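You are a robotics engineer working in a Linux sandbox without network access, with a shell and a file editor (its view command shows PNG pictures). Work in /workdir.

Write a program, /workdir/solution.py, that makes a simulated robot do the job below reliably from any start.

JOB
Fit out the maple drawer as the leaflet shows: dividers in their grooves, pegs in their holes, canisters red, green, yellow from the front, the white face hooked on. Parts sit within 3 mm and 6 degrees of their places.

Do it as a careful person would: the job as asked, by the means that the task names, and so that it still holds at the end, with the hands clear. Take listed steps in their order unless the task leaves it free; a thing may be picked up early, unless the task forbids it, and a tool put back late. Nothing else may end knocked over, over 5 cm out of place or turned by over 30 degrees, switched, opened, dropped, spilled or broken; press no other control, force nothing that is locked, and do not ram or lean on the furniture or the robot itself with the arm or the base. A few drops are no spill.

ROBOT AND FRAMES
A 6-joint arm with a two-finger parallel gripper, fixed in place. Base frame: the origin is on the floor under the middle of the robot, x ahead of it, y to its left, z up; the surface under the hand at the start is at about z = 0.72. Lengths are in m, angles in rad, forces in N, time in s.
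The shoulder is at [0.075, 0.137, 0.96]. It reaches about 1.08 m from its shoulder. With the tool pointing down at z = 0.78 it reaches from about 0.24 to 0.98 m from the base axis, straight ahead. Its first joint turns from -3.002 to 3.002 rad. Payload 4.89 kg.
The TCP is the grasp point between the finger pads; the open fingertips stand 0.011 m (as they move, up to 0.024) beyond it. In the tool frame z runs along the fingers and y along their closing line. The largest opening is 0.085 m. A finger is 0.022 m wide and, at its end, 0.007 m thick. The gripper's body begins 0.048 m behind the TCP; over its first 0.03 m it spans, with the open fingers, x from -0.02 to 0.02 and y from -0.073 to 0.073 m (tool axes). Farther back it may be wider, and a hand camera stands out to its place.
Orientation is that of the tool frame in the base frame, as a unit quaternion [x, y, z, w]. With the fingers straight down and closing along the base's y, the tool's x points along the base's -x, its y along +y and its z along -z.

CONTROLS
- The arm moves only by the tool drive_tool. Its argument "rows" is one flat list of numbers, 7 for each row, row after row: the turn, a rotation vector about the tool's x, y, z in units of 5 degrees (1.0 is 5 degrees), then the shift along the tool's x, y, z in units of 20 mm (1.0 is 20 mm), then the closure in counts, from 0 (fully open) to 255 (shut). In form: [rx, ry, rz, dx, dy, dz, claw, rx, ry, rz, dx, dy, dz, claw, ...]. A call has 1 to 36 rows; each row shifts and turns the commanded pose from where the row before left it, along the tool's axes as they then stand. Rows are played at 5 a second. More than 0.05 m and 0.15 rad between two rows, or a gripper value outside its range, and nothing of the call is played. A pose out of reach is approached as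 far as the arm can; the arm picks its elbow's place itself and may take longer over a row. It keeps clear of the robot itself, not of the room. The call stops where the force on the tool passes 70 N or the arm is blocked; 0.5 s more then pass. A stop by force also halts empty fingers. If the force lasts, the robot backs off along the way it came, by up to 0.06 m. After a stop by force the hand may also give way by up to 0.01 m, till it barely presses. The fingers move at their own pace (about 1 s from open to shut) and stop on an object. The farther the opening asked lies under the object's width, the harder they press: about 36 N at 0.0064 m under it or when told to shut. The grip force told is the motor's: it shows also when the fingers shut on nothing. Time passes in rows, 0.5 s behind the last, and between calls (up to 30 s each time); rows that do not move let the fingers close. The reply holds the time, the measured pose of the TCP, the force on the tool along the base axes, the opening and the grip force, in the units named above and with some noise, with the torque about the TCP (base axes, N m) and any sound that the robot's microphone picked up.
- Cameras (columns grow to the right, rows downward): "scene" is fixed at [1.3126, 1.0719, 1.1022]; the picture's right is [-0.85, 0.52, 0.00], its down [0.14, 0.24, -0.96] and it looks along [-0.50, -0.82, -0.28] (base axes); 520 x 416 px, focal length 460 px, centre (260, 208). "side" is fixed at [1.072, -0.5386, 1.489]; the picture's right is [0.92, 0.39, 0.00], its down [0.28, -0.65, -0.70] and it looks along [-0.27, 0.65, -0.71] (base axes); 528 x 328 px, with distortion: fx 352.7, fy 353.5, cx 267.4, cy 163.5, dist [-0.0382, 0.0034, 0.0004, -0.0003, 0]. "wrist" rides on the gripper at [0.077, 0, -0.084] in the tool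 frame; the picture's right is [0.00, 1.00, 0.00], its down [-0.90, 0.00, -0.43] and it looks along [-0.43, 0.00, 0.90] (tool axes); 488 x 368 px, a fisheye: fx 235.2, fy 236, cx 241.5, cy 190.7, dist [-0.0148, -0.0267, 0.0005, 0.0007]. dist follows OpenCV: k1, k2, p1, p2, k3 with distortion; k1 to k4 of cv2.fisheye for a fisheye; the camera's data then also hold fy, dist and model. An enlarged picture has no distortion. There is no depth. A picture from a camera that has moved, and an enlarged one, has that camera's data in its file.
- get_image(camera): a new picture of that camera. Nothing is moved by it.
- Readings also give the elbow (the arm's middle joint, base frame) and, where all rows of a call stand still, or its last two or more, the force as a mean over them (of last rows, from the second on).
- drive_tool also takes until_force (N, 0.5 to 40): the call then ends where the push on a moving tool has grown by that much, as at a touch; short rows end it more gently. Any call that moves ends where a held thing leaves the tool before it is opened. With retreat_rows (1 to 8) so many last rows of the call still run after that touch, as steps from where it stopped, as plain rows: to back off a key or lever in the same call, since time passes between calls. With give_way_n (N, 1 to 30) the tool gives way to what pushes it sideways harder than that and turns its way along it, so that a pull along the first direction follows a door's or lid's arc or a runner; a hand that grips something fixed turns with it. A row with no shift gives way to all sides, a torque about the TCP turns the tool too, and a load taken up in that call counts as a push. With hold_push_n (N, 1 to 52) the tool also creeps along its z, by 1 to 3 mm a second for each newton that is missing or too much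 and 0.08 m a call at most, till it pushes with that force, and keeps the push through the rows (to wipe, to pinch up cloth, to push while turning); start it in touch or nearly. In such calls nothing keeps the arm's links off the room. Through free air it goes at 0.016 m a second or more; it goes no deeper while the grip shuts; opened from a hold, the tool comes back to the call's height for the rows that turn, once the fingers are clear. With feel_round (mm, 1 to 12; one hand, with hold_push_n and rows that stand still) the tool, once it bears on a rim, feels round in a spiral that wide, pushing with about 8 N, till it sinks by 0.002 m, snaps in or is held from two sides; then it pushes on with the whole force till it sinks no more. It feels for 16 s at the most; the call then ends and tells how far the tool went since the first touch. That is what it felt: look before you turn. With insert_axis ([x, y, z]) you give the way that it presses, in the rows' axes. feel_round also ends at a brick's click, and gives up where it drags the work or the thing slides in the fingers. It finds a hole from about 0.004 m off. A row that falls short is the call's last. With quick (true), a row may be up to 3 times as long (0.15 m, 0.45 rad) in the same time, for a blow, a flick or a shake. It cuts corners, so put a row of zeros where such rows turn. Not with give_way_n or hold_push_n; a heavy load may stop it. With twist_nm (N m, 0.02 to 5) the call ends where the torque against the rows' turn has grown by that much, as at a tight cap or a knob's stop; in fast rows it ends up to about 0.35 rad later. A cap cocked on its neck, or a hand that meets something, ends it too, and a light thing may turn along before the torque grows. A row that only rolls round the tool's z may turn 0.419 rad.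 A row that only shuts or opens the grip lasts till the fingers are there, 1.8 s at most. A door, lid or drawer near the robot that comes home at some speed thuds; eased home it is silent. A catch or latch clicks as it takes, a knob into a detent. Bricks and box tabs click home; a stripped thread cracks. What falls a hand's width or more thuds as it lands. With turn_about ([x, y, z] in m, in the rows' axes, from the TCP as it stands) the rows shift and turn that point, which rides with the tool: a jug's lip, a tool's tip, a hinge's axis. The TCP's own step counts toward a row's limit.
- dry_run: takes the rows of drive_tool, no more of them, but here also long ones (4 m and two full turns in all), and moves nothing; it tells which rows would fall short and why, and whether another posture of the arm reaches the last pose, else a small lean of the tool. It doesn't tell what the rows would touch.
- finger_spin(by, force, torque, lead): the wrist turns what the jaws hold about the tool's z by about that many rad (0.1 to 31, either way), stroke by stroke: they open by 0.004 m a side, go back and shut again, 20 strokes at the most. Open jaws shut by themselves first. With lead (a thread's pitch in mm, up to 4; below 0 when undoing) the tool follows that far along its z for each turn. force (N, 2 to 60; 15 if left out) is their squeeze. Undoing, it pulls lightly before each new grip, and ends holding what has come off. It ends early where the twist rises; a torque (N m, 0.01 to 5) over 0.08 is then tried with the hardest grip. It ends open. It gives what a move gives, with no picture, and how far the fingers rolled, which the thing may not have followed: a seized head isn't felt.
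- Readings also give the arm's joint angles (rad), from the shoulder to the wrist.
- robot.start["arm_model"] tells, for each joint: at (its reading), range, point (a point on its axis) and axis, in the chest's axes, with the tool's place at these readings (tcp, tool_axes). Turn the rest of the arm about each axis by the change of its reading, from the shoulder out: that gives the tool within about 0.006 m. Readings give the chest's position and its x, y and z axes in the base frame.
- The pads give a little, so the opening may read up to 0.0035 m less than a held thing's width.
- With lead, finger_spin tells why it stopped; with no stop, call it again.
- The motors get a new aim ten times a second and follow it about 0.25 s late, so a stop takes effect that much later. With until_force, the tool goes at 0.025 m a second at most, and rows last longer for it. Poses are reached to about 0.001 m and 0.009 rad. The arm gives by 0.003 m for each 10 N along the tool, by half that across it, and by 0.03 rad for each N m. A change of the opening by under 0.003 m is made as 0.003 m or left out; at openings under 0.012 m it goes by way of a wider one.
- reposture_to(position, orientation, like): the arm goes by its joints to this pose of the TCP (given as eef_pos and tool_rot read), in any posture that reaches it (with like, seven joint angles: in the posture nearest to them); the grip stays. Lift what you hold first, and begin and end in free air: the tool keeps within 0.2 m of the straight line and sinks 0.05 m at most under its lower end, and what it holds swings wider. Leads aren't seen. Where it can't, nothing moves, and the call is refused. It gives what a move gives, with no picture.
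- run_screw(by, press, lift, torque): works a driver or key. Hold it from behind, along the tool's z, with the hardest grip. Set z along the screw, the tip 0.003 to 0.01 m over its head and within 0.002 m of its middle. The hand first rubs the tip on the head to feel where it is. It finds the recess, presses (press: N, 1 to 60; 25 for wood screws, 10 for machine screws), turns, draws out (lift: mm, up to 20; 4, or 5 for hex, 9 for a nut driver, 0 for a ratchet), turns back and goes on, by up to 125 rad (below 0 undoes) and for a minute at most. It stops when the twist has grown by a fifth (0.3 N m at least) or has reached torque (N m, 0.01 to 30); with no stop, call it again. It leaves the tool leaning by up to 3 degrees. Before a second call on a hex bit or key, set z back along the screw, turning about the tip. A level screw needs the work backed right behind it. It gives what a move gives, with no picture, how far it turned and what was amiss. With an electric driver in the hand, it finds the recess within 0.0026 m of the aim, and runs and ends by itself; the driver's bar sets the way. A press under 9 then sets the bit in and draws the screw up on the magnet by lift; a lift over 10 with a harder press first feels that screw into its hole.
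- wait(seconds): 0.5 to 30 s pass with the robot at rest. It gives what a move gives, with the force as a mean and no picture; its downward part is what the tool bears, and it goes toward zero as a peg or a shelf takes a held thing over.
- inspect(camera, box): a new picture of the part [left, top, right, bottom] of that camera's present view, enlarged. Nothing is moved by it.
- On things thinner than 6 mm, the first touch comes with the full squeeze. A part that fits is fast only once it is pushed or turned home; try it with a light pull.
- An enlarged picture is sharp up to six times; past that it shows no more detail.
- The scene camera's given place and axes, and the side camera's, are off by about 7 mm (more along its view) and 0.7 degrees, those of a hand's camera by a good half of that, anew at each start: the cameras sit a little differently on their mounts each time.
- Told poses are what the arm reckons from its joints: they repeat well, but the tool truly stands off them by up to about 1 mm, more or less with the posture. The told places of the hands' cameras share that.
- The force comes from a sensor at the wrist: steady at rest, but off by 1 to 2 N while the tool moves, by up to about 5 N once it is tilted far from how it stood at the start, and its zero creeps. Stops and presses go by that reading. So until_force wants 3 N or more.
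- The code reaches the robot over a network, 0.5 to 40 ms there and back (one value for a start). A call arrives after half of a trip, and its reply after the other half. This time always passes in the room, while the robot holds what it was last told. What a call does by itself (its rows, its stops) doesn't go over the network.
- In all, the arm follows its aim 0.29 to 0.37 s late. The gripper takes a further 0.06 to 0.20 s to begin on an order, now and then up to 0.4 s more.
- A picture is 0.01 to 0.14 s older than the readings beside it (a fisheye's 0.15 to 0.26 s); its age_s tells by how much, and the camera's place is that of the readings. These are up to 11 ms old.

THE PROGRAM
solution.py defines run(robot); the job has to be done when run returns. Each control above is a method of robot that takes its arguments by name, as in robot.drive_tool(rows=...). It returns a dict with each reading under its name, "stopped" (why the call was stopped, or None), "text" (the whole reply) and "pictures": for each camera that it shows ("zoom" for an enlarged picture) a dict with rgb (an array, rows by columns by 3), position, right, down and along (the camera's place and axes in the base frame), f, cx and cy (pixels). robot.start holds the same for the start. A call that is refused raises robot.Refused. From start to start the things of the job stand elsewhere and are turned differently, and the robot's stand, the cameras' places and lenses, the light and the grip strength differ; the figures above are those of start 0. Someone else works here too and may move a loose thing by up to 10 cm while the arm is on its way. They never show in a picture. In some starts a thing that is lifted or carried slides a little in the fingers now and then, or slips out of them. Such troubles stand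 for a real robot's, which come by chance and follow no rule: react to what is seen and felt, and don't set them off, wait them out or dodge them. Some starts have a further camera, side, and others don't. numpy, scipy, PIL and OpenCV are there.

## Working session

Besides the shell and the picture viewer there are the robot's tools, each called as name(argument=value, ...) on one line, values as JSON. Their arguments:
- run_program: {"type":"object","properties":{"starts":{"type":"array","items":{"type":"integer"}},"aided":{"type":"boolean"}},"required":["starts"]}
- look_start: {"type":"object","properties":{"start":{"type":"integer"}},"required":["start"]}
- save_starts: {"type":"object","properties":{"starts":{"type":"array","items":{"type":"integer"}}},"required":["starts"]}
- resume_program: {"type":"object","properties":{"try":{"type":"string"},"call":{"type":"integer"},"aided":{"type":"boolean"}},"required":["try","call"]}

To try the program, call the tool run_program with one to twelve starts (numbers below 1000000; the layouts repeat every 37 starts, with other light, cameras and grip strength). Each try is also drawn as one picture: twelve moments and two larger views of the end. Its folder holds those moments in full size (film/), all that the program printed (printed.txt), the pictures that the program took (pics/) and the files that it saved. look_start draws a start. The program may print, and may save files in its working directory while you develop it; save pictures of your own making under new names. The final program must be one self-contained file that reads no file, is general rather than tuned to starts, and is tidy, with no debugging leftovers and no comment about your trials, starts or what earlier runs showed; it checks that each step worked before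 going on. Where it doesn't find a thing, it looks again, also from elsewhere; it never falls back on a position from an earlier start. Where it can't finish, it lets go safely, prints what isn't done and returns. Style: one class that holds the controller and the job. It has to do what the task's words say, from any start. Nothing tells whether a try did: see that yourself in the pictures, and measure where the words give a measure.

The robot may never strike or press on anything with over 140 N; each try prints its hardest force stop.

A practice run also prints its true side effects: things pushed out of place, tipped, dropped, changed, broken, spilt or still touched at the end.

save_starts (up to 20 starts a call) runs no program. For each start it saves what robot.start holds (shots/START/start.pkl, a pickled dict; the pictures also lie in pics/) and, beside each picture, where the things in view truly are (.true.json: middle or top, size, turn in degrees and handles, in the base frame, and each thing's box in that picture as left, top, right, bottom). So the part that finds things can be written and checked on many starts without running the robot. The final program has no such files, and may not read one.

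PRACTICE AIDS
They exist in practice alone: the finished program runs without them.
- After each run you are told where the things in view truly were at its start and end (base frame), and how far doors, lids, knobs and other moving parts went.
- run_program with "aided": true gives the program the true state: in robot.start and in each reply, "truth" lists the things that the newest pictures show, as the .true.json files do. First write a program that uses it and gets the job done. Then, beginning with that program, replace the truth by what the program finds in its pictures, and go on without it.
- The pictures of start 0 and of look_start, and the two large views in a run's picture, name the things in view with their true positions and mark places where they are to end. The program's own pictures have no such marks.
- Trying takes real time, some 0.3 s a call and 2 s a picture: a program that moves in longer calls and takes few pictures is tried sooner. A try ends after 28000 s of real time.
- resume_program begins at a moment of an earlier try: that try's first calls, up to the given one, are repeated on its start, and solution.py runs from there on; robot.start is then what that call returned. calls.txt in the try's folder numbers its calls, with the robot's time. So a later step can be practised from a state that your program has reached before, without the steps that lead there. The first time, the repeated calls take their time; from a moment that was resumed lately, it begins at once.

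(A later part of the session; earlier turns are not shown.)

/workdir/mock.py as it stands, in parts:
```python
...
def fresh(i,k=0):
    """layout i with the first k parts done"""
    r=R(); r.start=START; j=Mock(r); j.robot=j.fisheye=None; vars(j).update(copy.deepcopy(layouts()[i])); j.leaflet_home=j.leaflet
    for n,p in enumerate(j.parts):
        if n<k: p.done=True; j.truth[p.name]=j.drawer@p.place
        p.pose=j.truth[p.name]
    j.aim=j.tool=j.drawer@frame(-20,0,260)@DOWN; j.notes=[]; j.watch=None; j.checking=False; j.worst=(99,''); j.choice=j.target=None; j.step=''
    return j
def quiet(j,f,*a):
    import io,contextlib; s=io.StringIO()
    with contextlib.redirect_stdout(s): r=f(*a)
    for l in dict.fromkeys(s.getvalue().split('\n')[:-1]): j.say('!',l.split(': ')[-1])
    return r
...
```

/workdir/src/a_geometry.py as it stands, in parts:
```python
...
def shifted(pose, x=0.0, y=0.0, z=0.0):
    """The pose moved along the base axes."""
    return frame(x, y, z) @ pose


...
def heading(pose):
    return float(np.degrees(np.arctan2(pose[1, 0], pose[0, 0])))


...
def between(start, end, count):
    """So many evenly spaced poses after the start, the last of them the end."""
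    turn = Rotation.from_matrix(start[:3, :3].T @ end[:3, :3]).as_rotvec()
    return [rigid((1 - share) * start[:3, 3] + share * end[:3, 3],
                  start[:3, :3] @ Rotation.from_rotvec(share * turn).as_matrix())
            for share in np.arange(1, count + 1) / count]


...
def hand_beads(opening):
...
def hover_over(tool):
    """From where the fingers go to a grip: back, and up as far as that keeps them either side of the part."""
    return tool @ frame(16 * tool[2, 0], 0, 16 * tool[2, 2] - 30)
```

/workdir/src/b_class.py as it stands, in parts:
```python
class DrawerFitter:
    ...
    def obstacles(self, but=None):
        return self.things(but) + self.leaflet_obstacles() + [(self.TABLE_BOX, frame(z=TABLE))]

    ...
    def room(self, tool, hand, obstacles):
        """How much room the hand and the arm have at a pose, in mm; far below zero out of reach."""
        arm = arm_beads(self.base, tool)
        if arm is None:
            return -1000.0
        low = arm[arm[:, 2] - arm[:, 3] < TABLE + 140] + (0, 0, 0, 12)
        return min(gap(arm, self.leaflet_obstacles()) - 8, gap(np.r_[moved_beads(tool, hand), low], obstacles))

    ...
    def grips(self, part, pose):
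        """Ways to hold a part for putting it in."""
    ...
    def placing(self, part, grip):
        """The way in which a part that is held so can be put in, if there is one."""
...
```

```bash
cd /workdir && sed -n 830,1210p src/b_class.py; cat src/z_dev.py
```

```text
            other.pose = pose
        return choice is not None

    def drags(self, part):
        """Poses of the shut fingers on top of a part, each with a shift that both are free to make; short ones first."""
        obstacles, hand, (low, high) = self.obstacles(but=part), hand_beads(0), self.known_table()
        solid = np.concatenate([moved_beads(part.pose, box_beads(box)) for box in (part.body, *part.model.boxes)])
        middle = carried(part.pose, middle_of(part.model))
        top = solid[np.hypot(*(solid[:, :2] - middle[:2]).T) < 12, 2].max()
        tools = [frame(*middle[:2], top, toward, lean) @ frame(z=25, yaw=self.bearing(part.pose) - toward + yaw) @ DOWN
                 for lean in (0, 15, 28) for toward in range(0, 360 if lean else 1, 45)
                 for yaw in (0, 30, -30, 60, -60, 90, -90, 135, -135)]
        tools = [tool for tool in tools if min(self.room(shifted(tool, z=z), hand, obstacles) for z in (0, 25)) > 2]
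        sunk = min(gap(solid, obstacles), 0) - 1.5
        ways = [frame(yaw=heading(self.drawer) + angle)[:2, 0] for angle in range(0, 360, 15)]
        for length in (15, 35, 70, 110, 150):
            steps = np.linspace(0, length, length // 7 + 2)
            ways = [way for way in ways if (low < middle[:2] + length * way).all()
                    and (middle[:2] + length * way < high - (60, 20)).all()
                    and all(gap(solid + (*step * way, 0, 0), obstacles) > sunk for step in steps)]
            for way in sorted(ways, key=lambda way: self.random.random())[:8]:
                tool = next((tool for tool in tools if all(self.room(shifted(tool, *step * way), hand, obstacles) > 2
                                                           for step in steps[::-2])), None)
                if tool is not None:
                    yield tool, length * way

    def drag(self, part, tool, shift):
        """Draws a part along under the shut fingers, following it down if it sinks."""
        self.aim_fingers(0)
        self.travel(shifted(tool, z=25))
        self.lose(part)
        free, count = self.force, int(np.linalg.norm(shift) / 20) + 1
        for step in range(1, count + 1):
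            if not self.pressed(free):
                self.drive([shifted(self.aim, z=tool[2, 3] - 12 - self.aim[2, 3])], pace=3, until_force=3)
                self.drive([shifted(self.aim, z=-2.5)], still=2)
            if not self.drive([shifted(self.aim, *shift / count)], pace=5, still=2, until_force=15):
                break
        part.trail.append(shifted(part.trail[-1], *shift * step / count))
        self.glide([shifted(self.aim, z=25)], pace=12)

    def make_room(self, part):
        """For a part that there is no way to take: moves it, a part that waits next to it, or the leaflet."""
        body = moved_beads(part.pose, box_beads(part.body))
        gaps = [(gap(body, [(other.body, other.pose)]), other) for other in self.parts
                if other is not part and not other.done and other.pose is not None]
        near = [other for distance, other in sorted(gaps, key=lambda item: item[0]) if distance < 60]
        if near and self.has_strayed(part) and self.would_help(part, *((other, None) for other in near)):
            for other in near:
                choice = self.choose(other, self.grips, None if other.model is part.model else frame())
                if choice:
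                    return self.take(other, choice)
        drags = list(self.drags(part)) if self.has_strayed(part) else []
        for tool, shift in drags:
            if self.would_help(part, (part, shifted(part.pose, *shift))):
                return self.drag(part, tool, shift)
        aside = self.leaflet_aside(part)
        if aside is not None:
            return self.move_leaflet(aside)
        if not drags:
            raise RuntimeError(f"there is no way to grip the {part.name}")
        return self.drag(part, *drags[self.random.integers(len(drags))])

    def leaflet_path(self, goal):
        """The leaflet's way to a place: back, along the table, and forward. None if something is in it."""
        back = min(self.leaflet[0, 3], goal[0, 3])
        path = [shifted(pose, x=back - pose[0, 3]) for pose in (self.leaflet, goal)] + [goal]
        stand, things = box_beads(((-96, -210, 0), (98, 210, 6))), self.things()
        needed = min(14.0, gap(moved_beads(self.leaflet, stand), things) - 2,
                     gap(moved_beads(self.leaflet_home, stand), things) - 2)
        steps = [step for one, other in zip([self.leaflet] + path, path) for step in between(one, other, 8)]
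        return path if all(gap(moved_beads(step, stand), things) > needed for step in steps) else None

    def leaflet_aside(self, part):
        """The nearest place for the leaflet that leaves the arm room to take the part, if there is one."""
        def helps(pose):
            self.leaflet = pose
            choice, self.leaflet = self.way_to_take(part), here
            return choice is not None

        here = self.leaflet
        for along in range(160, 401, 40) if helps(shifted(here, z=2000)) else ():
            goals = (shifted(self.leaflet_home, -back, -along) for back in range(0, 121, 10))
            goal = next((goal for goal in goals if self.leaflet_path(goal)), None)
            if (goal is not None and goal[1, 3] < here[1, 3] - 25 and helps(shifted(goal, y=40))
                    and self.leaflet_grip(self.leaflet_path(goal)) is not None):
                return goal
        return None

    def leaflet_grip(self, path):
        """A grip on the leaflet's top edge that the arm can follow along the path."""
        steps = [step for one, other in zip([self.leaflet] + path, path) for step in between(one, other, 6)]
        for lean, y, turn in product((0, 25, -25), (0, 60, 120, -60, 170), (90, -90)):
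            grip = frame(-55, y, 263, pitch=-30.4) @ frame(z=-8, roll=lean) @ frame(yaw=turn) @ DOWN
            arms = [(arm_beads(self.base, step @ grip @ frame(z=-back)), step) for step in steps for back in (0, 60)]
            if all(arm is not None and gap(arm, [(box, step @ pose) for box, pose in self.LEAFLET_BOXES]) > 25
                   for arm, step in arms):
                return grip
        return None

    def move_leaflet(self, goal):
        """Carries the leaflet to that place, just off the table."""
        for _ in range(5):
            self.search_leaflet()
            distance, angle = apart(self.leaflet, goal)
            if distance < 20 and angle < 6:
                return
            path = self.leaflet_path(goal)
            grip = path and self.leaflet_grip(path)
            if grip is None:
                break
            self.aim_fingers(50)
            self.travel(self.leaflet @ grip @ frame(z=-60))
            self.drive([self.leaflet @ grip @ frame(z=-42)])
            if self.drive([self.leaflet @ grip], pace=5, until_force=4):
                self.set_fingers(0)
                lifted = [shifted(pose, z=4) @ grip for pose in [self.leaflet] + path]
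                self.drive(lifted + [goal @ grip], pace=14, still=1)
                self.leaflet = levelled(self.tool @ inv(grip))
            self.set_fingers(50)
            self.drive([self.aim @ frame(z=-60)], pace=20)
        raise RuntimeError("the leaflet could not be moved")

    # ------------------------------------------------------- putting them in

    def stages(self, part):
        """Heights over its place at which a part has to pass something, highest first."""
        if part.kind == "divider":
            return (RIM - FLOOR,) if part.size[0] > 200 else (RIM - FLOOR, 45, 22.5)
        return {"peg": (11,), "canister": (RIM - FLOOR - 4, 42), "face": (19,)}[part.kind]

    def over_place(self, part, way, height, out=0.0):
        """A part's pose at a height over its place. way is a turn, and a lean about the front rim."""
        turn, lean = way
        hinge = frame(106, 0, RIM, pitch=-lean) @ frame(out - 106, 0, height - RIM)
        return self.drawer @ hinge @ part.place @ frame(yaw=turn)

    def release_height(self, part, grip):
        """How high over its place the face is let go, so that the fingers stay off the rim."""
        if part is not self.face:
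            return 0.0
        tips = carried(part.place @ grip, [(x, 0, 24) for x in (-11, 11)])
        return max(RIM + 2 - tips[:, 2].min(), 0.0)

    def placing(self, part, grip):
        """The way in which a part that is held so can be put in, if there is one."""
        turns = {"peg": (0, 90, -90), "canister": (0, 180)}.get(part.kind, (0,))
        ways = [(turn, lean) for lean in (range(0, 13, 2) if part is self.face else (0,)) for turn in turns]
        ways.sort(key=lambda way: (way[1], (self.over_place(part, way, 0) @ grip)[0, 0]))
        obstacles, hand = self.obstacles(but=part), hand_beads(part.size[1] + 8)
        needed = -2 if self.held else 0
        for way in ways:
            out = 11 * (part is self.face)
            places = ((self.release_height(part, grip), 0), (self.stages(part)[0] + 14, out),
                      (RIM - part.place[2, 3] + 16, out))
            if all(self.room(self.over_place(part, way, *place) @ grip, hand, obstacles) > needed for place in places):
                return way
        return None

    def level(self, part):
        """Presses the held part on the rim, which sets it level and tells how deep it is held."""
        self.travel(self.drawer @ part.ledge @ self.grasp @ frame(z=-25))
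        self.track_drawer()
        stand = self.drawer @ part.ledge
        self.drive([stand @ self.grasp @ frame(z=-18)])
        free = self.force
        self.press(13, 14)
        held, pads = self.pose_of(part), frame(*self.grasp[:3, 3])
        grasp = pads @ frame(pitch=-np.degrees(np.arcsin(held[2, 0]))) @ inv(pads) @ self.grasp
        height = (self.tool @ inv(grasp))[2, 3] - stand[2, 3] + 0.5
        bore = self.force[2] - free[2] > 6 and -12 < height < 25
        if bore:
            self.grasp = shifted(grasp, z=height)
        slack = self.grasp[2, 3] - part.size[2]
        if bore and slack > 8:
            self.grip_deeper(part, slack)
            bore = False
        self.glide([shifted(self.aim, z=20)])
        return bore

    def grip_deeper(self, part, depth):
        """Takes a new hold of a part that stands on the rim, the fingers staying close round it."""
        self.aim, self.held = self.tool, None
        self.set_fingers(part.size[1] + 6)
        self.drive([shifted(self.aim, z=-depth)], pace=5)
        self.set_fingers(0)
        self.held, self.grasp = part, shifted(self.grasp, z=-depth)

    def sight(self, part):
        """Looks at the held part and at the drawer, to tell how they stand to each other."""
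        length, width, top = part.size
        held = self.pose_of(part)
        if part.ledge is not None:
            end = max(-length / 2 - 10, -137)
            points = corners(((end, -18, top), (self.grasp[0, 3], 18, top))) + [(end, 0, 0)]
        else:
            points = corners(((-length / 2 - 14, -width / 2 - 14, -8), (length / 2, width / 2 + 14, top)))
        view = self.look(carried(held, points))
        before = view.tool @ inv(self.grasp)
        if part.ledge is not None:
            spread, pads = (3, 0.5, 0.02, 0.01, 0.01, 0.02), before @ frame(*self.grasp[:3, 3])
            pose = fit([view], part.model, before, spread, reaches=(2, 1), pivot=pads).pose
            pose = slide([view], part.model, pose, 0, 9)
        else:
            spread, pads = (0.7, 0.3, 4, 0.03, 2, 0 if part.kind == "peg" else 0.05), view.tool
            pose = slide([view], part.model, before @ frame(z=-8), 2, 12)
        found = fit([view], part.model, pose, spread, reaches=(2, 1, 0.5, 0.5), pivot=pads)
        if found.quality > 0.3:
            self.grasp = inv(found.pose) @ view.tool
            if part.kind == "divider":
                self.skews.append(-self.grasp[1, 3])
        self.track_drawer()

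    def pressed(self, free):
        """Whether the held part bears on something, against the readings in free air."""
        return self.force[2] - free[2] > 2.0

    def wiggle(self, pose, radius):
        """Circles outward round a pose and comes back to it."""
        angles = np.arange(1, 8 * int(np.ceil(radius / 0.7)) + 1) * np.pi / 4
        sizes = np.minimum(radius, 0.6 + radius * angles / angles[-1])
        path = [shifted(pose, size * np.cos(angle), size * np.sin(angle)) for size, angle in zip(sizes, angles)]
        self.drive(path + [pose], still=3)

    def put_in(self, part):
        """Lowers the held part into its place and lets go. Tells whether it went as deep as it should."""
        out = 8.0 if part is self.face else 0.0
        hover = self.stages(part)[0] + {"divider": 6, "peg": 6, "canister": 9, "face": 12}[part.kind]
        clear = max(hover, RIM - part.place[2, 3] + 14)

        def tool_at(height, out=0.0):
            return self.over_place(part, way, height, out) @ self.grasp

        for attempt in range(5):
            if part.ledge is not None and not self.level(part):
                continue
            way = self.placing(part, self.grasp)
            if way is None:
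                break
            # A divider's end shows best beyond the rim, against the table.
            aside, free = frame(-34 * (part.kind == "divider")), self.force
            self.travel(self.over_place(part, way, clear, out) @ aside @ self.grasp)
            if part.ledge is not None and self.pressed(free):
                self.glide([shifted(self.aim, z=20)])
                continue
            self.sight(part)
            self.glide([tool_at(clear, out), tool_at(hover, out)])
            if clear > hover + 20:
                self.sight(part)
            if out:
                self.drive([tool_at(hover - 3)], pace=3, still=3)
            if self.pass_stages(part, tool_at, 1.4 + 0.5 * attempt):
                lowest = self.release_height(part, self.grasp)
                self.drive([tool_at(lowest - (0 if out else 3))], pace=5, still=2, until_force=14)
                short = self.tool[2, 3] - tool_at(lowest)[2, 3]
                if short < min(self.stages(part)[-1] / 2.5, 10):
                    self.let_go(part, self.over_place(part, (way[0], 0), 0), tool_at(max(hover, 45)))
                    return abs(short) < 2
            self.glide([tool_at(hover), tool_at(clear + 10, out)], pace=12)
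        self.rest = frame()
        raise RuntimeError(f"the {part.name} did not go in")

    def pass_stages(self, part, tool_at, radius):
        """Goes a little past each narrow place, and feels for the way where the part bears on an edge."""
        free = self.force
        for height in self.stages(part):
            self.drive([tool_at(height + 2.5), tool_at(height - 3)], pace=7, still=3)
            if self.pressed(free):
                self.wiggle(tool_at(height - 3), radius)
                self.drive([tool_at(height - 4.5)], still=3)
                if self.pressed(free):
                    return False
        return True

    def let_go(self, part, pose, above, opening=None):
        self.held, part.pose = None, pose
        part.trail.append(pose)
        self.set_fingers(opening or self.opening + 9)
        self.glide([above], pace=30)

    def feel_height(self, part):
        """Presses on a part with the shut fingers. Tells how far it stands above its place."""
        top = (-22 if part in self.dividers[3:] else 0, 0, part.size[2])
        tips = grip_at(top[0], top[2] - 3)
        way = self.placing(part, tips)
        if way is None:
            raise RuntimeError(f"the {part.name} can't be felt")
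        touch = rigid(carried(self.drawer @ part.place, top), (self.over_place(part, way, 0) @ tips)[:3, :3])
        self.aim_fingers(0)
        self.travel(touch @ frame(z=-48))
        self.press(8, 14)
        height = carried(self.tool, (0, 0, 24))[2] - touch[2, 3]
        self.glide([touch @ frame(z=-48)])
        return height

    def settle_face(self):
        """Eases the face to and fro till its hooks are down in their notches. Tells whether they are."""
        for reach in (2.5, 3.5, 4.5, None):
            height, above = self.feel_height(self.face), self.aim
            if height < 2.5 or reach is None:
                return abs(height) < 2.5
            self.set_fingers(self.face.size[1] + 14)
            self.glide([above @ frame(z=36 - max(height - 6, 0))], pace=8)
            self.set_fingers(0)
            rest = shifted(self.aim, z=-4)
            self.drive([rest @ frame(x) for x in (0, reach, -reach, 0)] + [shifted(rest, z=-3)], pace=1, still=2)
            self.set_fingers(self.face.size[1] + 14)
            self.glide([above])

    # ------------------------------------------------------------- the job

    def shows_in_place(self, part):
        """Whether a picture from here shows the part where it was put."""
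        view = self.look_round(part.pose, part.size[0] / 2 + 12, part.size[1] / 2 + 12, part.size[2])
        spread = (1.5, 1.5, 0.3, 0.05, 0.05, 0 if part.kind == "peg" else 1.5)
        found = fit([view], part.model, part.pose, spread, reaches=(3, 1.5, 0.7, 0.5), blockers=self.blockers(part))
        distance, angle = apart(found.pose, part.pose)
        return found.quality > 0.4 and distance < 3 and angle < 5

    def is_seated(self, part, went_deep):
        """Checks a part that was just put in: by sight, and by touch where that leaves a doubt."""
        if part is self.face:
            return self.settle_face()
        if self.shows_in_place(part) and (went_deep or part.kind == "canister"):
            return True
        return part.kind != "canister" and abs(self.feel_height(part)) < 2

    def work_on(self, part):
        """Takes the next step that a part needs, which may be with another that is in its way."""
        held, lost = self.held, [other for other in self.parts if other.pose is None and other.trail]
        if held and self.rest is not None:
            self.set_down(held, self.rest)
        elif held:
            held.done = self.is_seated(held, self.put_in(held))
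            if not held.done:
                self.lose(held)
        elif lost or part.pose is None:
            self.locate(lost[0] if lost else part)
        elif choice := self.way_to_take(part):
            self.take(part, choice)
        else:
            self.make_room(part)

    def fit_part(self, part):
        self.setbacks = 0
        for _ in range(40):
            try:
                self.work_on(part)
            except RuntimeError as trouble:
                print(f"{part.name}: {trouble}")
                self.setbacks += 1
                if self.held and self.rest is None and self.setbacks % 3 == 0:
                    self.rest = frame()
            if part.done or self.setbacks > 6:
                break
        return part.done

    def tidy_up(self):
        if self.held:
            self.set_down(self.held, frame() if self.rest is None else self.rest)
        if self.leaflet_home is not None and apart(self.leaflet, self.leaflet_home)[0] > 20:
            self.move_leaflet(self.leaflet_home)

    def run(self):
        try:
            self.survey()
            for part in self.parts:
                if not part.done and not self.fit_part(part):
                    break
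            self.tidy_up()
        except RuntimeError as trouble:
            print(trouble)
        self.rise(100)
        missing = [part.name for part in self.parts if not part.done]
        print("Not done: " + ", ".join(missing) if missing else "The drawer is fitted out.")


def run(robot):
    DrawerFitter(robot).run()


# ======== development hooks ========
import pickle, time, traceback
LOG = []; STATES = {}; RESUME = None
def _show(P):
    e = Rotation.from_matrix(P[:3, :3]).as_euler('ZYX', degrees=True); return '(%.2f %.2f %.2f|%.2f %.2f %.2f)' % (*P[:3, 3], *e)
def _slim(v):
    return {k: x for k, x in vars(v).items() if k != 'image'}
_fit = fit
def fit(views, model, pose, spread, *a, **k):
    k = {**dict(zip(('reaches', 'blockers', 'pivot'), a)), **k}
    r = _fit(views, model, pose, spread, **k)
    if QUIET: return r
    LOG.append(dict(kind='fit', views=[_slim(v) for v in views], model=vars(model), pose=pose, spread=spread, k=k, out=r.pose, quality=r.quality))
    if VERBOSE: print('    fit', model.colour, [v.n for v in views], 'q%.2f' % r.quality, _show(r.pose), 'd', _show(inv(pose) @ r.pose))
    return r
_scan = scan
def scan(view, model, around, reach, turns, count=3):
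    r = _scan(view, model, around, reach, turns, count)
    LOG.append(dict(kind='scan', views=[_slim(view)], model=vars(model), pose=around, reach=reach, turns=turns, out=r[0][1], all=r))
    if VERBOSE: print('    scan', model.colour, view.n, [round(s, 2) for s, _ in r], _show(r[0][1]))
    return r
VERBOSE = True; QUIET = False
_hunt, _rwu = hunt, right_way_up
def hunt(views, model, *a):
    global QUIET; QUIET = True; t = time.process_time(); r = _hunt(views, model, *a); QUIET = False
    LOG.append(dict(kind='hunt', views=[_slim(v) for v in views], model=vars(model), args=a, out=r[0][1], all=r, k={'blockers': as_blockers(a[2] + a[3])}))
    print('  hunt', [v.n for v in views], [round(s, 2) for s, _ in r[:4]], _show(r[0][1]), '%.0fs' % (time.process_time() - t)); return r
def right_way_up(views, model, pose, blockers):
    global QUIET; QUIET = True; r = _rwu(views, model, pose, blockers); QUIET = False
    LOG.append(dict(kind='flip', views=[_slim(v) for v in views], model=vars(model), pose=pose, out=r.pose, quality=r.quality, k={'blockers': blockers}))
    print('  flip q%.2f' % r.quality, _show(r.pose)); return r
class Spy:
    def __init__(s, robot): s.robot, s.start, s.Refused, s.n, s.t, s.truth = robot, robot.start, robot.Refused, 0, robot.start['time'], robot.start.get('truth')
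    def __getattr__(s, name):
        def call(**k):
            r = getattr(s.robot, name)(**k); s.n += 1; s.t = r.get('time', s.t)
            if r.get('truth'): s.truth = r['truth']
            if name == 'inspect': s.pic = r['pictures']['zoom']
            elif 'eef_pos' in r:
                print('  #%d t%.1f %s%s' % (s.n, s.t, name if name != 'drive_tool' else '%dr' % (len(k['rows']) // 7), ''.join(' %s=%s' % i for i in k.items() if i[0] != 'rows')), np.round(np.array(r['eef_pos']) * 1000, 1), 'F', r.get('mean force', r['contact_force']), 'T', r['torque'], 'w%.1f' % (1000 * r['gripper_width']), (r['stopped'] or '')[:70], *[l for l in r['text'].split('\n') if 'sound' in l or 'heard' in l or 'felt' in l])
            return r
        return call
def _wrap(name):
    f = getattr(DrawerFitter, name)
    def g(self, *a, **k):
        if name in ('fit_part', 'find_strayed', 'rearrange'):
            STATES[self.robot.n] = pickle.dumps({k: v for k, v in vars(self).items() if k not in ('robot', 'play')}); print('STATE', self.robot.n)
        print('>', name, *[x.name for x in a if hasattr(x, 'name')], 't%.0f' % self.robot.t); r = f(self, *a, **k)
        if name in ('sight', 'level'): print('  grasp', _show(self.grasp @ DOWN), 'drawer', _show(self.drawer), r, 'held', _show(self.pose_of(self.held)))
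        if name == 'sight' and self.robot.truth:
            t = min(self.robot.truth, key=lambda t: np.linalg.norm(1000 * np.array(t['centre']) - self.tool[:3, 3])); print('  TRUTH', t['name'], t['centre'], t['yaw'], t['tilt'], t['foot_top_z'])
        if name == 'survey': print('  drawer', _show(self.drawer), 'lens', _show(self.lens), 'leaflet', _show(self.leaflet), 'mount', _show(self.mount))
        if name in ('shows_in_place', 'check_place'): print('  =', r, 'q%.2f' % LOG[-1]['quality'], _show(inv(LOG[-1]['pose']) @ LOG[-1]['out']))
        if name == 'search_leaflet': print('  leaflet', _show(self.leaflet), [(t['centre'], t['yaw']) for t in self.robot.truth or [] if t['name'] == 'leaflet'])
        if name == 'take': print('  took' if self.held else '  not taken', 'cost %.0f open %.0f slant %.0f' % (a[1].cost, a[1].opening, slant(a[1].pose @ a[1].grip)), 'grip', _show(a[1].grip @ DOWN), 'rest', a[2:] and _show(a[2]))
        if name == 'set_down': print('  left', _show(a[0].trail[-1]))
        if name in ('study', 'set_down') and self.robot.truth:
            P = a[0].pose if a[0].pose is not None else a[1] if name == 'study' else a[0].trail[-1]; c = carried(P, np.mean(a[0].body, 0))
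            ts = [t for t in self.robot.truth if a[0].name.split()[-1] in t['name'] or a[0].kind in t['name']]; ts = [t for t in ts if 'block' not in t['name'] and 'rack' not in t['name'] and 'rest' not in t['name']]
            if ts:
                t = min(ts, key=lambda t: np.linalg.norm(1000 * np.array(t['centre']) - c))
                print('  CHECK', a[0].name, r, 'rel', np.round(carried(inv(self.drawer), c)), 'tilt %.0f' % np.degrees(np.arccos(np.clip(P[2, 2], -1, 1))), '|', t['name'], 'err', np.round(c - 1000 * np.array(t['centre']), 1), 'tilt', t['tilt'])
        return r
    setattr(DrawerFitter, name, g)
for _n in ('survey', 'locate', 'take', 'put_in', 'sight', 'wiggle', 'level', 'fit_part', 'is_seated', 'let_go', 'rearrange', 'move_leaflet', 'find_strayed', 'study', 'set_down', 'settle_face', 'grip_deeper', 'search_drawer', 'search_leaflet', 'shows_in_place', 'check_place'):
    if hasattr(DrawerFitter, _n): _wrap(_n)
_look = DrawerFitter.look
PICS = {}
def _look2(self, *a, **k):
    v = _look(self, *a, **k); v.n = self.robot.n; PICS[v.n] = cv2.imencode('.png', self.robot.pic['rgb'])[1]; return v
DrawerFitter.look = _look2
def run(robot):
    import sys; out = sys.stdout; sys.stdout = open('dev.txt', 'w', buffering=1)
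    spy = Spy(robot); t = time.time()
    if RESUME:
        job = DrawerFitter.__new__(DrawerFitter); vars(job).update(pickle.loads(__import__('zlib').decompress(__import__('base64').b64decode(RESUME[1])))); job.robot = spy; spy.n = RESUME[0]; DrawerFitter.survey = lambda s: None
    else:
        job = DrawerFitter(spy); job.fisheye = {**job.fisheye, 'rgb': np.zeros_like(job.fisheye['rgb'][:, :, :1])}
    try:
        PLAN(job)
    except Exception:
        traceback.print_exc(file=__import__('sys').stdout); print('TRUTH', spy.truth)
    pickle.dump((LOG, PICS), open('log.pkl', 'wb')); pickle.dump(STATES, open('states.pkl', 'wb'))
    sys.stdout.close(); sys.stdout = out; print(*[l[:110] for l in open('dev.txt') if l[0] not in ' >S' and not l.startswith('TRUTH')][-6:], sep='')
    print('END t%.0f real %.0f done' % (spy.t, time.time() - t), ''.join('x' if p.done else '-' for p in job.parts))
```

```bash
cd /workdir && cat mock.py && echo ------- && cat drops.py && echo ------- && cat planD.py && echo ------ && cat mkD.sh build.py dl.sh lg.sh ed.py st.py
```

```text
"""kinematic mock of the robot: runs the real planning code with known poses"""
from devlib import *
import lay, copy, warnings, phys, traceback
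warnings.simplefilter('ignore')
exec(open('/workdir/src/b_class.py').read())
DR=pickle.load(open('/workdir/drawers.pkl','rb'))
class R: pass
class Drop(Exception): pass
class Mock(DrawerFitter):
    near=False
    def say(self,*a): self.notes.append(' '.join(map(str,a)))
    def true_obstacles(self,but):
        found=[(p.body,self.truth[p.name]) for p in self.parts if p is not but and p is not self.held and p.kind!='peg']
        found+=[(((-7,-7,0),(7,7,66)),self.truth[p.name]) for p in self.pegs if p is not but and p is not self.held]
        return found+self.fixtures()+self.leaflet_obstacles()+[(self.TABLE_BOX,frame(z=TABLE))]
    def play(self,rows,**o):
        for row in rows:
            to=self.tool@rigid(20*np.array(row[3:6]),Rotation.from_rotvec(5*np.array(row[:3]),degrees=True).as_matrix())
            want=85.3-.335*row[6]
            if self.held and self.watch is not None and not o and apart(self.tool,to)[0]>.01: self.watch.append((self.tool,to,self.grasp))
            if self.checking and apart(self.tool,to)[0]>.01:
                hand=np.r_[hand_beads(self.opening),self.load()] if self.held else hand_beads(self.opening)
                for t in between(self.tool,to,3):
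                    g=self.room(t,hand,self.true_obstacles(self.target if self.near else None))
                    if g<self.worst[0]-.01 and not o and not (self.held and self.step=='take'): self.worst=(g,self.step)
            self.tool=to
            if not self.held: self.opening=max(min(want,85),0)
        self.tool=self.aim
        return True
    def set_fingers(self,opening):
        self.aim_fingers(opening); self.opening=opening
        if opening==0 and self.choice is not None: self.opening=self.width_of(self.target,self.choice.grasp)
    def take(self,part,choice):
        self.choice,self.target,self.step,self.near=choice,part,'take',False
        self.say(('take' if choice.rest is None else 'hold')+('' if part is self.main else '*'),'c%.0f s%.0f o%.0f'%(choice.cost,slant(choice.pose@choice.grip),choice.opening)); super().take(part,choice); self.choice=None
    def fit_part(self,part): self.main=part; return super().fit_part(part)
    def make_room(self,part):
        n=len(self.notes)
        try: return super().make_room(part)
        except RuntimeError: self.setbacks+=9; raise
    def check_place(self,part): self.near=True; return 0
    def set_down(self,part,rest):
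        self.step='set'; super().set_down(part,rest); self.truth[part.name]=P=phys.settle(part,part.trail[-1],self.true_obstacles(part)) if part.pose is None else part.pose
        self.say('set',np.round(carried(inv(self.drawer)@P,(0,0,part.size[2]/2))),'up%.1f'%P[2,2])
    def locate(self,part):
        self.step='look'; self.near=False; P=self.truth[part.name]; part.pose=P; part.slot=None
        if part.kind=='peg': part.pose=P@frame(yaw=np.degrees(np.arctan2(P[2,1],P[2,0])))
        part.done=self.is_in_place(part); self.aim_fingers(85)
        if self.checking: self.views_round(carried(P,middle_of(part.model)),170+.4*max(part.size),lambda:0)
    def move_leaflet(self,goal):
        if self.leaflet_grip(self.leaflet_path(goal)) is None: raise RuntimeError('leaflet')
        self.say('leaflet',np.round((goal-self.leaflet)[:2,3])); self.leaflet=goal; self.aim=self.tool=self.within_reach(self.leaflet@frame(220,0,520,pitch=20)@DOWN)
    def level(self,part):
        self.travel(self.drawer@part.ledge@self.grasp@frame(z=-25)); return True
    def sight(self,part): pass
    def pressed(self,free): return False
    def pass_stages(self,*a): self.watch=None; return True
    def put_in(self,part):
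        self.step='put'; r=super().put_in(part); self.truth[part.name]=part.pose; return True
    def is_seated(self,*a): return True
    def drag(self,part,tool,shift):
        self.step='drag'; self.aim_fingers(0); self.travel(shifted(tool,z=25)); self.lose(part); self.aim=self.tool=shifted(tool,*shift,25)
        P=self.truth[part.name]
        for k in range(3): P=phys.settle(part,shifted(P,*shift/3,.5),self.true_obstacles(part))
        self.truth[part.name]=P; part.trail.append(P); self.say('drag',np.round(shift))
def setup(i):
    r=R(); r.start=pickle.load(open(f'/workdir/shots/{i}/start.pkl','rb')); j=Mock(r); L=lay.layout(i); j.robot=None; j.fisheye=None
    j.drawer=DR[i]
    if 'leaflet' in L: c,y,_=L['leaflet'][0]; j.leaflet=frame(c[0],c[1],TABLE,y-90)
    else:
        best=[]
        for cam in ('side','scene'):
            if cam in r.start['pictures']:
                v=mkview(r.start['pictures'][cam]); v.tool=frame(z=5000); best.append(scan(v,j.leaflet_model,j.drawer@frame(-325,0),120,12,count=1)[0])
        j.leaflet=max(best,key=lambda b:b[0])[1]
    j.leaflet_home=j.leaflet; j.ground=[carried(j.leaflet,(-60,0,0)),*carried(j.drawer,corners(j.DRAWER_BOXES[1]))]
    for p in j.canisters: c,y,_=L[p.name][0]; j.note(p,frame(c[0],c[1],TABLE,y-90))
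    c,y,_=L['white drawer face'][0]; j.note(j.face,frame(c[0],c[1],TABLE+6,y+180))
    P=np.mean([c for c,_,_ in L.get('walnut cup peg',[])],0); j.holders['peg']=frame(P[0],P[1],TABLE,L['walnut cup peg'][0][1]-90)
    Rk=np.mean([c for n in L if 'divider' in n and 'rack' not in n for c,_,_ in L[n]],0); j.holders['divider']=frame(Rk[0],Rk[1],TABLE,L['long plain divider'][0][1]-90)
    j.ground+= [q for k in ('peg','divider') for q in carried(j.holders[k],corners(j.HOLDER_BOXES[k][0]))]
    for p in j.dividers+j.pegs: p.pose=j.holders[p.kind]@p.slot
    j.truth={p.name:p.pose for p in j.parts}; j.aim=j.tool=j.drawer@frame(0,-200,300)@DOWN
    j.notes=[]; j.watch=None; j.checking=False; j.worst=(99,''); j.choice=j.target=None; j.step=''
    return j
def layouts():
    import os
    if not os.path.exists('/workdir/layouts.pkl'): pickle.dump([{k:v for k,v in vars(setup(i)).items() if k in ('drawer','leaflet','ground','holders','truth','base','mount')} for i in range(37)],open('/workdir/layouts.pkl','wb'))
    return pickle.load(open('/workdir/layouts.pkl','rb'))
START=pickle.load(open('/workdir/shots/0/start.pkl','rb'))
def fresh(i,k=0):
    """layout i with the first k parts done"""
    r=R(); r.start=START; j=Mock(r); j.robot=j.fisheye=None; vars(j).update(copy.deepcopy(layouts()[i])); j.leaflet_home=j.leaflet
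    for n,p in enumerate(j.parts):
        if n<k: p.done=True; j.truth[p.name]=j.drawer@p.place
        p.pose=j.truth[p.name]
    j.aim=j.tool=j.drawer@frame(-20,0,260)@DOWN; j.notes=[]; j.watch=None; j.checking=False; j.worst=(99,''); j.choice=j.target=None; j.step=''
    return j
def quiet(j,f,*a):
    import io,contextlib; s=io.StringIO()
    with contextlib.redirect_stdout(s): r=f(*a)
    for l in dict.fromkeys(s.getvalue().split('\n')[:-1]): j.say('!',l.split(': ')[-1])
    return r
if __name__=='__main__':
    for i in [int(a) for a in sys.argv[1:]] or range(37):
        t=time.process_time(); j=fresh(i); j.checking=True
        ok=all(quiet(j,j.fit_part,p) for p in j.parts); print(i,ok,'worst %.0f %s'%j.worst,[n for n in j.notes if not n.startswith('take')],'%.0fs'%(time.process_time()-t),flush=True)
-------
"""drops.py gen N | run KIND [ids]"""
from mock import *
from multiprocessing import Pool
def one(seed):
    rnd=np.random.default_rng(seed); i=int(rnd.integers(37)); kind=('divider','peg','canister','divider','peg','canister','face')[seed%7]
    k=int(rnd.choice([n for n,p in enumerate(fresh(0).parts) if p.kind==kind])); j=fresh(i,k); p=j.parts[k]; j.watch=W=[]
    quiet(j,j.fit_part,p)
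    if not W: return None
    n=int(rnd.integers(len(W))); a,b,g=W[n]; s=rnd.random(); tool=between(a,b,10)[int(s*10)]; pose=tool@inv(g); leaflet=j.leaflet
    j=fresh(i,k); j.leaflet=leaflet; p=j.parts[k]; v=(b-a)[:3,3]*5*.8
    P=phys.settle(p,pose@twist(np.r_[0,0,0,rnd.normal(0,.03,3)]),j.true_obstacles(p),v+rnd.normal(0,15,3),rnd.normal(0,.8,3))
    return dict(id=seed,i=i,k=k,kind=kind,row=n,rows=len(W),tool=b,pose=P,leaflet=leaflet,start=p.pose,fell=pose)
def prepare(c):
    j=fresh(c['i'],c['k']); p=j.parts[c['k']]; j.leaflet=c['leaflet']; j.truth[p.name]=c['pose']; p.trail=[p.pose,c['fell']]; p.pose=p.slot=None; j.aim=j.tool=shifted(c['tool'],z=0); j.opening=0; j.claw=255
    if j.room(j.aim,j.hand(),j.true_obstacles(None))<0: j.aim=j.tool=j.drawer@frame(-20,0,260)@DOWN
    return j,p
def where(j,p,P):
    L=inv(j.drawer)@P; c=carried(L,(0,0,p.size[2]/2)); return '%s (%.0f %.0f %.0f) ax(%.2f %.2f %.2f)'%(p.name,*c,*L[2,:3])
import os; LIMIT=int(os.environ.get('LIMIT',40))
def trial(c):
    j,p=prepare(c); j.checking=True; t=time.process_time()
    import signal
    def late(*a): raise TimeoutError
    signal.signal(signal.SIGALRM,late); signal.alarm(LIMIT)
    try: ok=quiet(j,j.fit_part,p)
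    except TimeoutError: ok=False; j.say('TIMEOUT',[f.name for f in traceback.extract_tb(sys.exc_info()[2])][3:9])
    except Exception: ok=False; j.say(traceback.format_exc()[-400:])
    signal.alarm(0)
    return c['id'],ok,j.worst,j.notes,time.process_time()-t,where(j,p,c['pose']),c['row'],c['rows']
CASES=lambda:{c['id']:c for c in pickle.load(open('/workdir/cases.pkl','rb'))}
if __name__=='__main__':
    if sys.argv[1]=='gen':
        with Pool(2) as P: pickle.dump([c for c in P.map(one,range(int(sys.argv[2])),1) if c],open('cases.pkl','wb'))
    else:
        C=[c for c in CASES().values() if (c['id'] in map(int,sys.argv[2:]) if sys.argv[1]=='ids' else c['kind'] in sys.argv[1])]; res=[]
        if sys.argv[1]!='ids' and len(sys.argv)>2: C=C[:int(sys.argv[2])]
        with Pool(2) as P:
            for r in P.imap_unordered(trial,C):
                res.append(r)
                if not r[1] or r[2][0]<-3 or len(r[3])>5 or r[4]>90 or sys.argv[1]=='ids': print(r[0],'ok' if r[1] else 'FAIL',r[5],'row %d/%d'%r[6:],'worst %.0f %s'%r[2],'|'.join(r[3])[:230],'%.0fs'%r[4],flush=True)
        print('ok %d of %d'%(sum(r[1] for r in res),len(res)),'mean %.0fs'%np.mean([r[4] for r in res]),'FAILED:',*[r[0] for r in res if not r[1]])
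-------
KINDS = KINDS_PLACEHOLDER
def PLAN(job):
    play = job.play; todo = {}
    def dropping(rows, **o):
        p = job.held
        if p and p.name in todo and not o and job.rest is None:
            moving = [i for i, r in enumerate(rows) if any(abs(v) > 1e-3 for v in r[:6])]
            if todo[p.name] < len(moving):
                i = moving[todo.pop(p.name)]; job.aim_fingers(job.opening + 14); job.held = None
                play(rows[:i] + [[*r[:6], job.claw] for r in rows[i:i + 4]] + [[0] * 6 + [job.claw]] * 2)
                job.aim, job.readings = job.tool, 0; p.trail.append(job.tool @ inv(job.grasp)); p.pose = None
                raise RuntimeError('DROPPED')
            todo[p.name] -= len(moving)
        return play(rows, **o)
    job.play = dropping
    job.survey()
    rnd = np.random.default_rng(int(job.drawer[0, 3] * 1000) % 100000)
    if not RESUME:
        for p in job.parts:
            if rnd.random() < KINDS.get(p.kind, 0): todo[p.name] = int(rnd.integers(1, 12))
    print(' todo', todo)
    for p in job.parts:
        if not p.done and not job.fit_part(p):
            print('FAILED', p.name)
            if job.held: break
        if not todo and not job.held and not RESUME: break
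    job.tidy_up()
------
#!/bin/bash
# mkD.sh "{'divider':.6}" [RUN CALL]
sed "s/KINDS_PLACEHOLDER/$1/" planD.py > /tmp/planD.py; python3 build.py /tmp/planD.py $2 $3
import sys,pickle,zlib,base64
"""build.py [dev|planX.py] [RUN CALL]"""
src=open('/workdir/src/a_geometry.py').read()+open('/workdir/src/b_class.py').read()
if len(sys.argv)>1:
    src+=open('/workdir/src/z_dev.py').read()+('\ndef PLAN(job): job.run()\n' if sys.argv[1]=='dev' else '\n'+open(sys.argv[1]).read())
if len(sys.argv)>2:
    st=pickle.load(open(f'/workdir/runs/{sys.argv[2]}/states.pkl','rb'))[int(sys.argv[3])]
    src+='\nRESUME = (%s, %r)\n'%(sys.argv[3],base64.b64encode(zlib.compress(st)))
open('/workdir/solution.py','w').write(src); compile(src,'solution.py','exec')
#!/bin/bash
# dl.sh RUN [pattern] : drop summary; only parts with trouble
python3 - "$@" <<'P'
import sys,re
txt=open(f'runs/{sys.argv[1]}/dev.txt').read(); print('==',sys.argv[1])
for blk in re.split(r'(?m)^(?=> fit_part)',txt)[1:]:
    if len(sys.argv)>2 and not re.search(sys.argv[2],blk.split('\n')[0]): continue
    L=[]
    for l in blk.split('\n'):
        if re.match(r'> fit_part|  hunt|  CHECK|  took|  not taken|  = None|[A-Za-z]',l) and not re.match('TRUTH|Traceback|STATE|solution.py',l):
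            l=re.sub(r'(\.\d)\d',r'\1',l) if not l.startswith('  hunt') else re.sub(r'\[(\d+),.*?\] \[([-\d.]+).*',r'\1:\2',l)
            l=re.sub(r'\.0\b','',l); l=re.sub(r' +',' ',l); l=re.sub(r'\| [a-z ]+ err','| err',l); l=re.sub(r'CHECK .*? (True|False|None)',r'\1',l)
            if l.startswith(' hunt') and L and L[-1].startswith(' hunt'): L[-1]+=l[5:]
            elif not L or L[-1]!=l: L.append(l)
    if len(L)>2: print('\n'.join(l[:130] for l in L[:int(sys.argv[3]) if len(sys.argv)>3 else 16]), '...' if len(L)>16 else '')
P
#!/bin/bash
# lg.sh RUN [from] [to] : compact log
cat $(ls runs/$1/dev.txt runs/$1/printed.txt 2>/dev/null | head -1) | grep -v '^    \(fit\|scan\)' | sed -e 's/stopped in row \([0-9]*\): the force on the tool changed.*/STOP row \1/' -e 's/  */ /g' | cut -c1-190 | sed -n "${2:-1},${3:-1000}p"
class Ed:
    def __init__(s,f): s.f=f; s.s=open(f).read()
    def sub(s,a,b):
        assert s.s.count(a)==1,(s.s.count(a),a); s.s=s.s.replace(a,b)
    def all(s,a,b):
        assert a in s.s,a; s.s=s.s.replace(a,b)
    def span(s,a,b,new):
        i=s.s.index(a); k=s.s.index(b,i); s.s=s.s[:i]+new+s.s[k:]
    def save(s): compile(s.s,s.f,'exec'); open(s.f,'w').write(s.s)
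from devlib import *
exec(open('/workdir/src/b_class.py').read())
def state(run,call=None):
    S=pickle.load(open(f'/workdir/runs/{run}/states.pkl','rb')); 
    j=DrawerFitter.__new__(DrawerFitter); vars(j).update(pickle.loads(S[call or max(S)])); j.holders={k:v[1] if isinstance(v,tuple) else v for k,v in j.holders.items()}; return j
```

```bash
cd /workdir && cp -r src src_v6 && export OMP_NUM_THREADS=1 OPENBLAS_NUM_THREADS=1 && (timeout 560 python3 mock.py $(seq 0 18) > /tmp/m1.txt 2>&1 & timeout 560 python3 mock.py $(seq 19 36) > /tmp/m2.txt 2>&1; wait); cat /tmp/m1.txt /tmp/m2.txt | cut -c1-200
```

```text
0 True worst 0 put ['leaflet [   0. -280.]', 'hold c67 s47 o85', 'set [-143.  389.   34.] up1.0'] 8s
1 True worst 0 put ['leaflet [   0. -240.]', 'hold c40 s43 o85', 'set [-96. 390.  34.] up1.0'] 7s
2 True worst -2 set ['hold c30 s0 o15', 'set [-321. -370.   22.] up1.0', 'hold c23 s35 o85', 'set [-86. 412.  34.] up1.0'] 5s
3 True worst 0 put ['leaflet [   0. -320.]', 'hold c20 s43 o85', 'set [-45. 376.  34.] up1.0'] 7s
4 True worst 0 put ['hold c58 s39 o85', 'set [-35. 386.  34.] up1.0'] 4s
5 True worst 0 put [] 4s
6 True worst 0 put ['hold c30 s35 o85', 'set [  2. 379.  34.] up1.0'] 4s
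7 True worst 0 put [] 4s
8 True worst 0 put ['leaflet [ -10. -200.]', 'hold c53 s43 o85', 'set [-54. 361.  34.] up1.0'] 7s
9 True worst 0 put ['hold c12 s35 o85', 'set [-218.  293.   34.] up1.0', 'leaflet [   0. -280.]', 'hold c26 s43 o85', 'set [-98. 353.  34.] up1.0'] 8s
10 True worst 0 put ['hold c49 s35 o85', 'set [-51. 385.  34.] up1.0'] 5s
11 True worst 0 put ['leaflet [   0. -280.]', 'hold c38 s43 o85', 'set [-94. 422.  34.] up1.0'] 8s
12 True worst 0 put [] 4s
13 True worst 0 put ['hold c5 s15 o85', 'set [-270.  344.   34.] up1.0', 'leaflet [   0. -280.]', 'hold c22 s47 o85', 'set [-110.  364.   34.] up1.0'] 8s
14 True worst 0 put ['hold c112 s35 o85', 'set [-51. 390.  34.] up1.0'] 5s
15 True worst 0 put ['leaflet [   0. -280.]', 'hold c26 s43 o85', 'set [-52. 405.  34.] up1.0'] 8s
16 True worst 0 put ['leaflet [ -50. -280.]', 'hold c46 s43 o85', 'set [-91. 394.  34.] up1.0'] 8s
17 True worst 0 put [] 4s
18 True worst 0 put [] 4s
19 True worst 0 put ['leaflet [   0. -200.]', 'hold c13 s39 o85', 'set [-78. 404.  34.] up1.0'] 6s
20 True worst 0 put ['hold c39 s39 o85', 'set [-55. 351.  34.] up1.0'] 4s
21 True worst 0 put [] 4s
22 True worst 0 put ['hold c36 s39 o85', 'set [-95. 401.  34.] up1.0'] 4s
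23 True worst 0 put [] 4s
24 True worst 0 put [] 4s
25 True worst 0 put ['hold c33 s35 o85', 'set [ 16. 373.  34.] up1.0'] 4s
26 True worst 0 put ['hold c5 s15 o85', 'set [109. 352.  34.] up1.0'] 4s
27 True worst 0 put ['hold c44 s39 o85', 'set [-104.  351.   34.] up1.0'] 5s
28 True worst 0 put ['hold c27 s35 o85', 'set [-39. 395.  34.] up1.0'] 5s
29 True worst 0 put ['hold c29 s35 o85', 'set [-49. 347.  34.] up1.0'] 4s
30 True worst 0 put ['hold c36 s25 o85', 'set [-76. 388.  34.] up1.0'] 5s
31 True worst 0 put [] 4s
32 True worst 0 put ['hold c25 s39 o85', 'set [-79. 388.  34.] up1.0'] 4s
33 True worst 0 put [] 4s
34 True worst 0 put ['leaflet [-100. -240.]', 'hold c62 s43 o85', 'set [-69. 353.  34.] up1.0'] 8s
35 True worst 0 put [] 4s
36 True worst 0 put ['leaflet [   0. -360.]', 'hold c38 s43 o85', 'set [-185.  362.   34.] up1.0'] 9s
```

```bash
cd /workdir && export OMP_NUM_THREADS=1 OPENBLAS_NUM_THREADS=1 && cat > /tmp/a.py <<'E'
import sys; sys.path.insert(0,'/workdir')
from mock import *
j=fresh(2); j.checking=True
for p in j.parts[:5]:
    j.notes=[]; print(p.name, np.round(p.pose[:3,3]), heading(p.pose), np.round(j.leaflet[:3,3]), heading(j.leaflet))
    quiet(j,j.fit_part,p); print(j.notes)
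j=fresh(2,3); p=j.parts[3]
for k in range(5):
    j=fresh(2,k); p=j.parts[k]
    obst=j.obstacles(but=p)
    for pose in (p.pose@t for t in p.twins):
        for o in j.grips(p,pose)[:5]:
            tool=pose@o.grip
            print(k,[round(j.room(t,hand_beads(o.opening),obst),1) for t in [tool, shifted(tool, z=16), *between(tool, hover_over(tool), 3)]], j.placing(p,o.grasp))
E
python3 /tmp/a.py | head -80
```

```text
long notched divider [ 906. -167.  726.] 10.999999999999998 [566.  35. 720.] 2.0
['take c0 s0 o20']
first plain divider [ 899. -127.  726.] 10.999999999999998 [566.  35. 720.] 2.0
['hold c30 s0 o15', 'set [-321. -370.   22.] up1.0', 'take c1 s0 o20']
second plain divider [ 914. -206.  726.] 10.999999999999998 [566.  35. 720.] 2.0
['take c0 s0 o20']
back short divider [ 922. -245.  726.] 10.999999999999998 [566.  35. 720.] 2.0
['take c3 s0 o20']
front short divider [ 929. -285.  726.] 10.999999999999998 [566.  35. 720.] 2.0
['take c3 s0 o20']
0 [7.2, 14.6, 14.3, 19.0, 26.3] (0, 0)
0 [9.2, 17.0, 16.7, 20.6, 30.0] (0, 0)
0 [11.7, 18.1, 18.1, 23.0, 34.0] (0, 0)
0 [13.7, 18.9, 18.7, 25.4, 35.4] (0, 0)
0 [15.1, 19.7, 19.5, 27.5, 35.9] (0, 0)
0 [7.2, 14.6, 14.3, 19.0, 26.3] (0, 0)
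0 [9.2, 17.0, 16.7, 20.6, 30.0] (0, 0)
0 [11.7, 18.1, 18.1, 23.0, 34.0] (0, 0)
0 [13.7, 18.9, 18.7, 25.4, 35.4] (0, 0)
0 [15.1, 19.7, 19.5, 27.5, 35.9] (0, 0)
1 [-22.8, -10.1, -10.1, -9.1, -4.5] (0, 0)
1 [-17.8, -10.1, -10.1, -4.5, -3.8] (0, 0)
1 [-12.8, -10.1, -10.1, -4.5, 1.2] (0, 0)
1 [-10.1, -9.8, -10.1, -4.5, 5.2] (0, 0)
1 [-10.1, -6.8, -7.5, -4.5, 8.2] (0, 0)
1 [-22.8, -10.1, -10.1, -9.1, -4.5] (0, 0)
1 [-17.8, -10.1, -10.1, -4.5, -3.8] (0, 0)
1 [-12.8, -10.1, -10.1, -4.5, 1.2] (0, 0)
1 [-10.1, -9.8, -10.1, -4.5, 5.2] (0, 0)
1 [-10.1, -6.8, -7.5, -4.5, 8.2] (0, 0)
1 [-1000.0, -1000.0, -1000.0, -1000.0, -1000.0] (0, 0)
1 [-1000.0, -1000.0, -1000.0, -1000.0, -1000.0] (0, 0)
1 [-1000.0, -1000.0, -1000.0, -1000.0, -1000.0] (0, 0)
1 [-1000.0, -1000.0, -1000.0, -1000.0, -1000.0] (0, 0)
1 [-1000.0, -1000.0, -1000.0, -1000.0, -1000.0] (0, 0)
1 [-1000.0, -1000.0, -1000.0, -1000.0, -1000.0] (0, 0)
1 [-1000.0, -1000.0, -1000.0, -1000.0, -1000.0] (0, 0)
1 [-1000.0, -1000.0, -1000.0, -1000.0, -1000.0] (0, 0)
1 [-1000.0, -1000.0, -1000.0, -1000.0, -1000.0] (0, 0)
1 [-1000.0, -1000.0, -1000.0, -1000.0, -1000.0] (0, 0)
2 [8.0, 14.6, 14.3, 19.0, 26.3] (0, 0)
2 [12.0, 17.3, 16.9, 20.6, 30.0] (0, 0)
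2 [12.5, 18.1, 18.1, 23.0, 34.0] (0, 0)
2 [13.7, 18.9, 18.7, 25.4, 37.4] (0, 0)
2 [15.1, 19.7, 19.5, 27.5, 40.0] (0, 0)
2 [8.0, 14.6, 14.3, 19.0, 26.3] (0, 0)
2 [12.0, 17.3, 16.9, 20.6, 30.0] (0, 0)
2 [12.5, 18.1, 18.1, 23.0, 34.0] (0, 0)
2 [13.7, 18.9, 18.7, 25.4, 37.4] (0, 0)
2 [15.1, 19.7, 19.5, 27.5, 40.0] (0, 0)
2 [-1000.0, -1000.0, -1000.0, -1000.0, -1000.0] (0, 0)
2 [-1000.0, -1000.0, -1000.0, -1000.0, -1000.0] (0, 0)
2 [-1000.0, -1000.0, -1000.0, -1000.0, -1000.0] (0, 0)
2 [-1000.0, -1000.0, -1000.0, -1000.0, -1000.0] (0, 0)
2 [-1000.0, -1000.0, -1000.0, -1000.0, -1000.0] (0, 0)
2 [-1000.0, -1000.0, -1000.0, -1000.0, -1000.0] (0, 0)
2 [-1000.0, -1000.0, -1000.0, -1000.0, -1000.0] (0, 0)
2 [-1000.0, -1000.0, -1000.0, -1000.0, -1000.0] (0, 0)
2 [-1000.0, -1000.0, -1000.0, -1000.0, -1000.0] (0, 0)
2 [-1000.0, -1000.0, -1000.0, -1000.0, -1000.0] (0, 0)
3 [6.8, 14.6, 14.3, 19.0, 26.3] (0, 0)
3 [10.2, 17.3, 16.9, 20.6, 30.0] (0, 0)
3 [12.5, 18.1, 18.1, 23.0, 34.0] (0, 0)
3 [13.7, 18.9, 18.7, 25.4, 37.4] (0, 0)
3 [15.1, 19.7, 19.5, 27.5, 40.0] (0, 0)
3 [-1.7, 3.0, 2.8, 5.9, 7.4] (0, 0)
3 [-0.1, 4.1, 4.0, 6.6, 7.3] (0, 0)
3 [1.4, 5.1, 5.0, 7.1, 7.0] (0, 0)
3 [2.5, 5.8, 5.7, 7.3, 6.5] (0, 0)
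3 [3.2, 6.3, 6.2, 7.4, 5.9] (0, 0)
4 [6.8, 20.1, 19.5, 34.4, 49.6] (0, 0)
4 [10.2, 24.9, 24.3, 39.3, 54.5] (0, 0)
4 [14.5, 29.8, 29.2, 44.3, 59.5] (0, 0)
4 [18.2, 33.7, 33.1, 48.3, 63.5] (0, 0)
4 [21.1, 36.7, 36.0, 51.2, 66.5] (0, 0)
4 [-1000.0, -1000.0, -1000.0, -1000.0, -1000.0] (0, 0)
4 [-1000.0, -1000.0, -1000.0, -1000.0, -1000.0] (0, 0)
4 [-1000.0, -1000.0, -1000.0, -1000.0, -1000.0] (0, 0)
4 [-1000.0, -1000.0, -1000.0, -1000.0, -1000.0] (0, 0)
4 [-1000.0, -1000.0, -1000.0, -1000.0, -1000.0] (0, 0)
```

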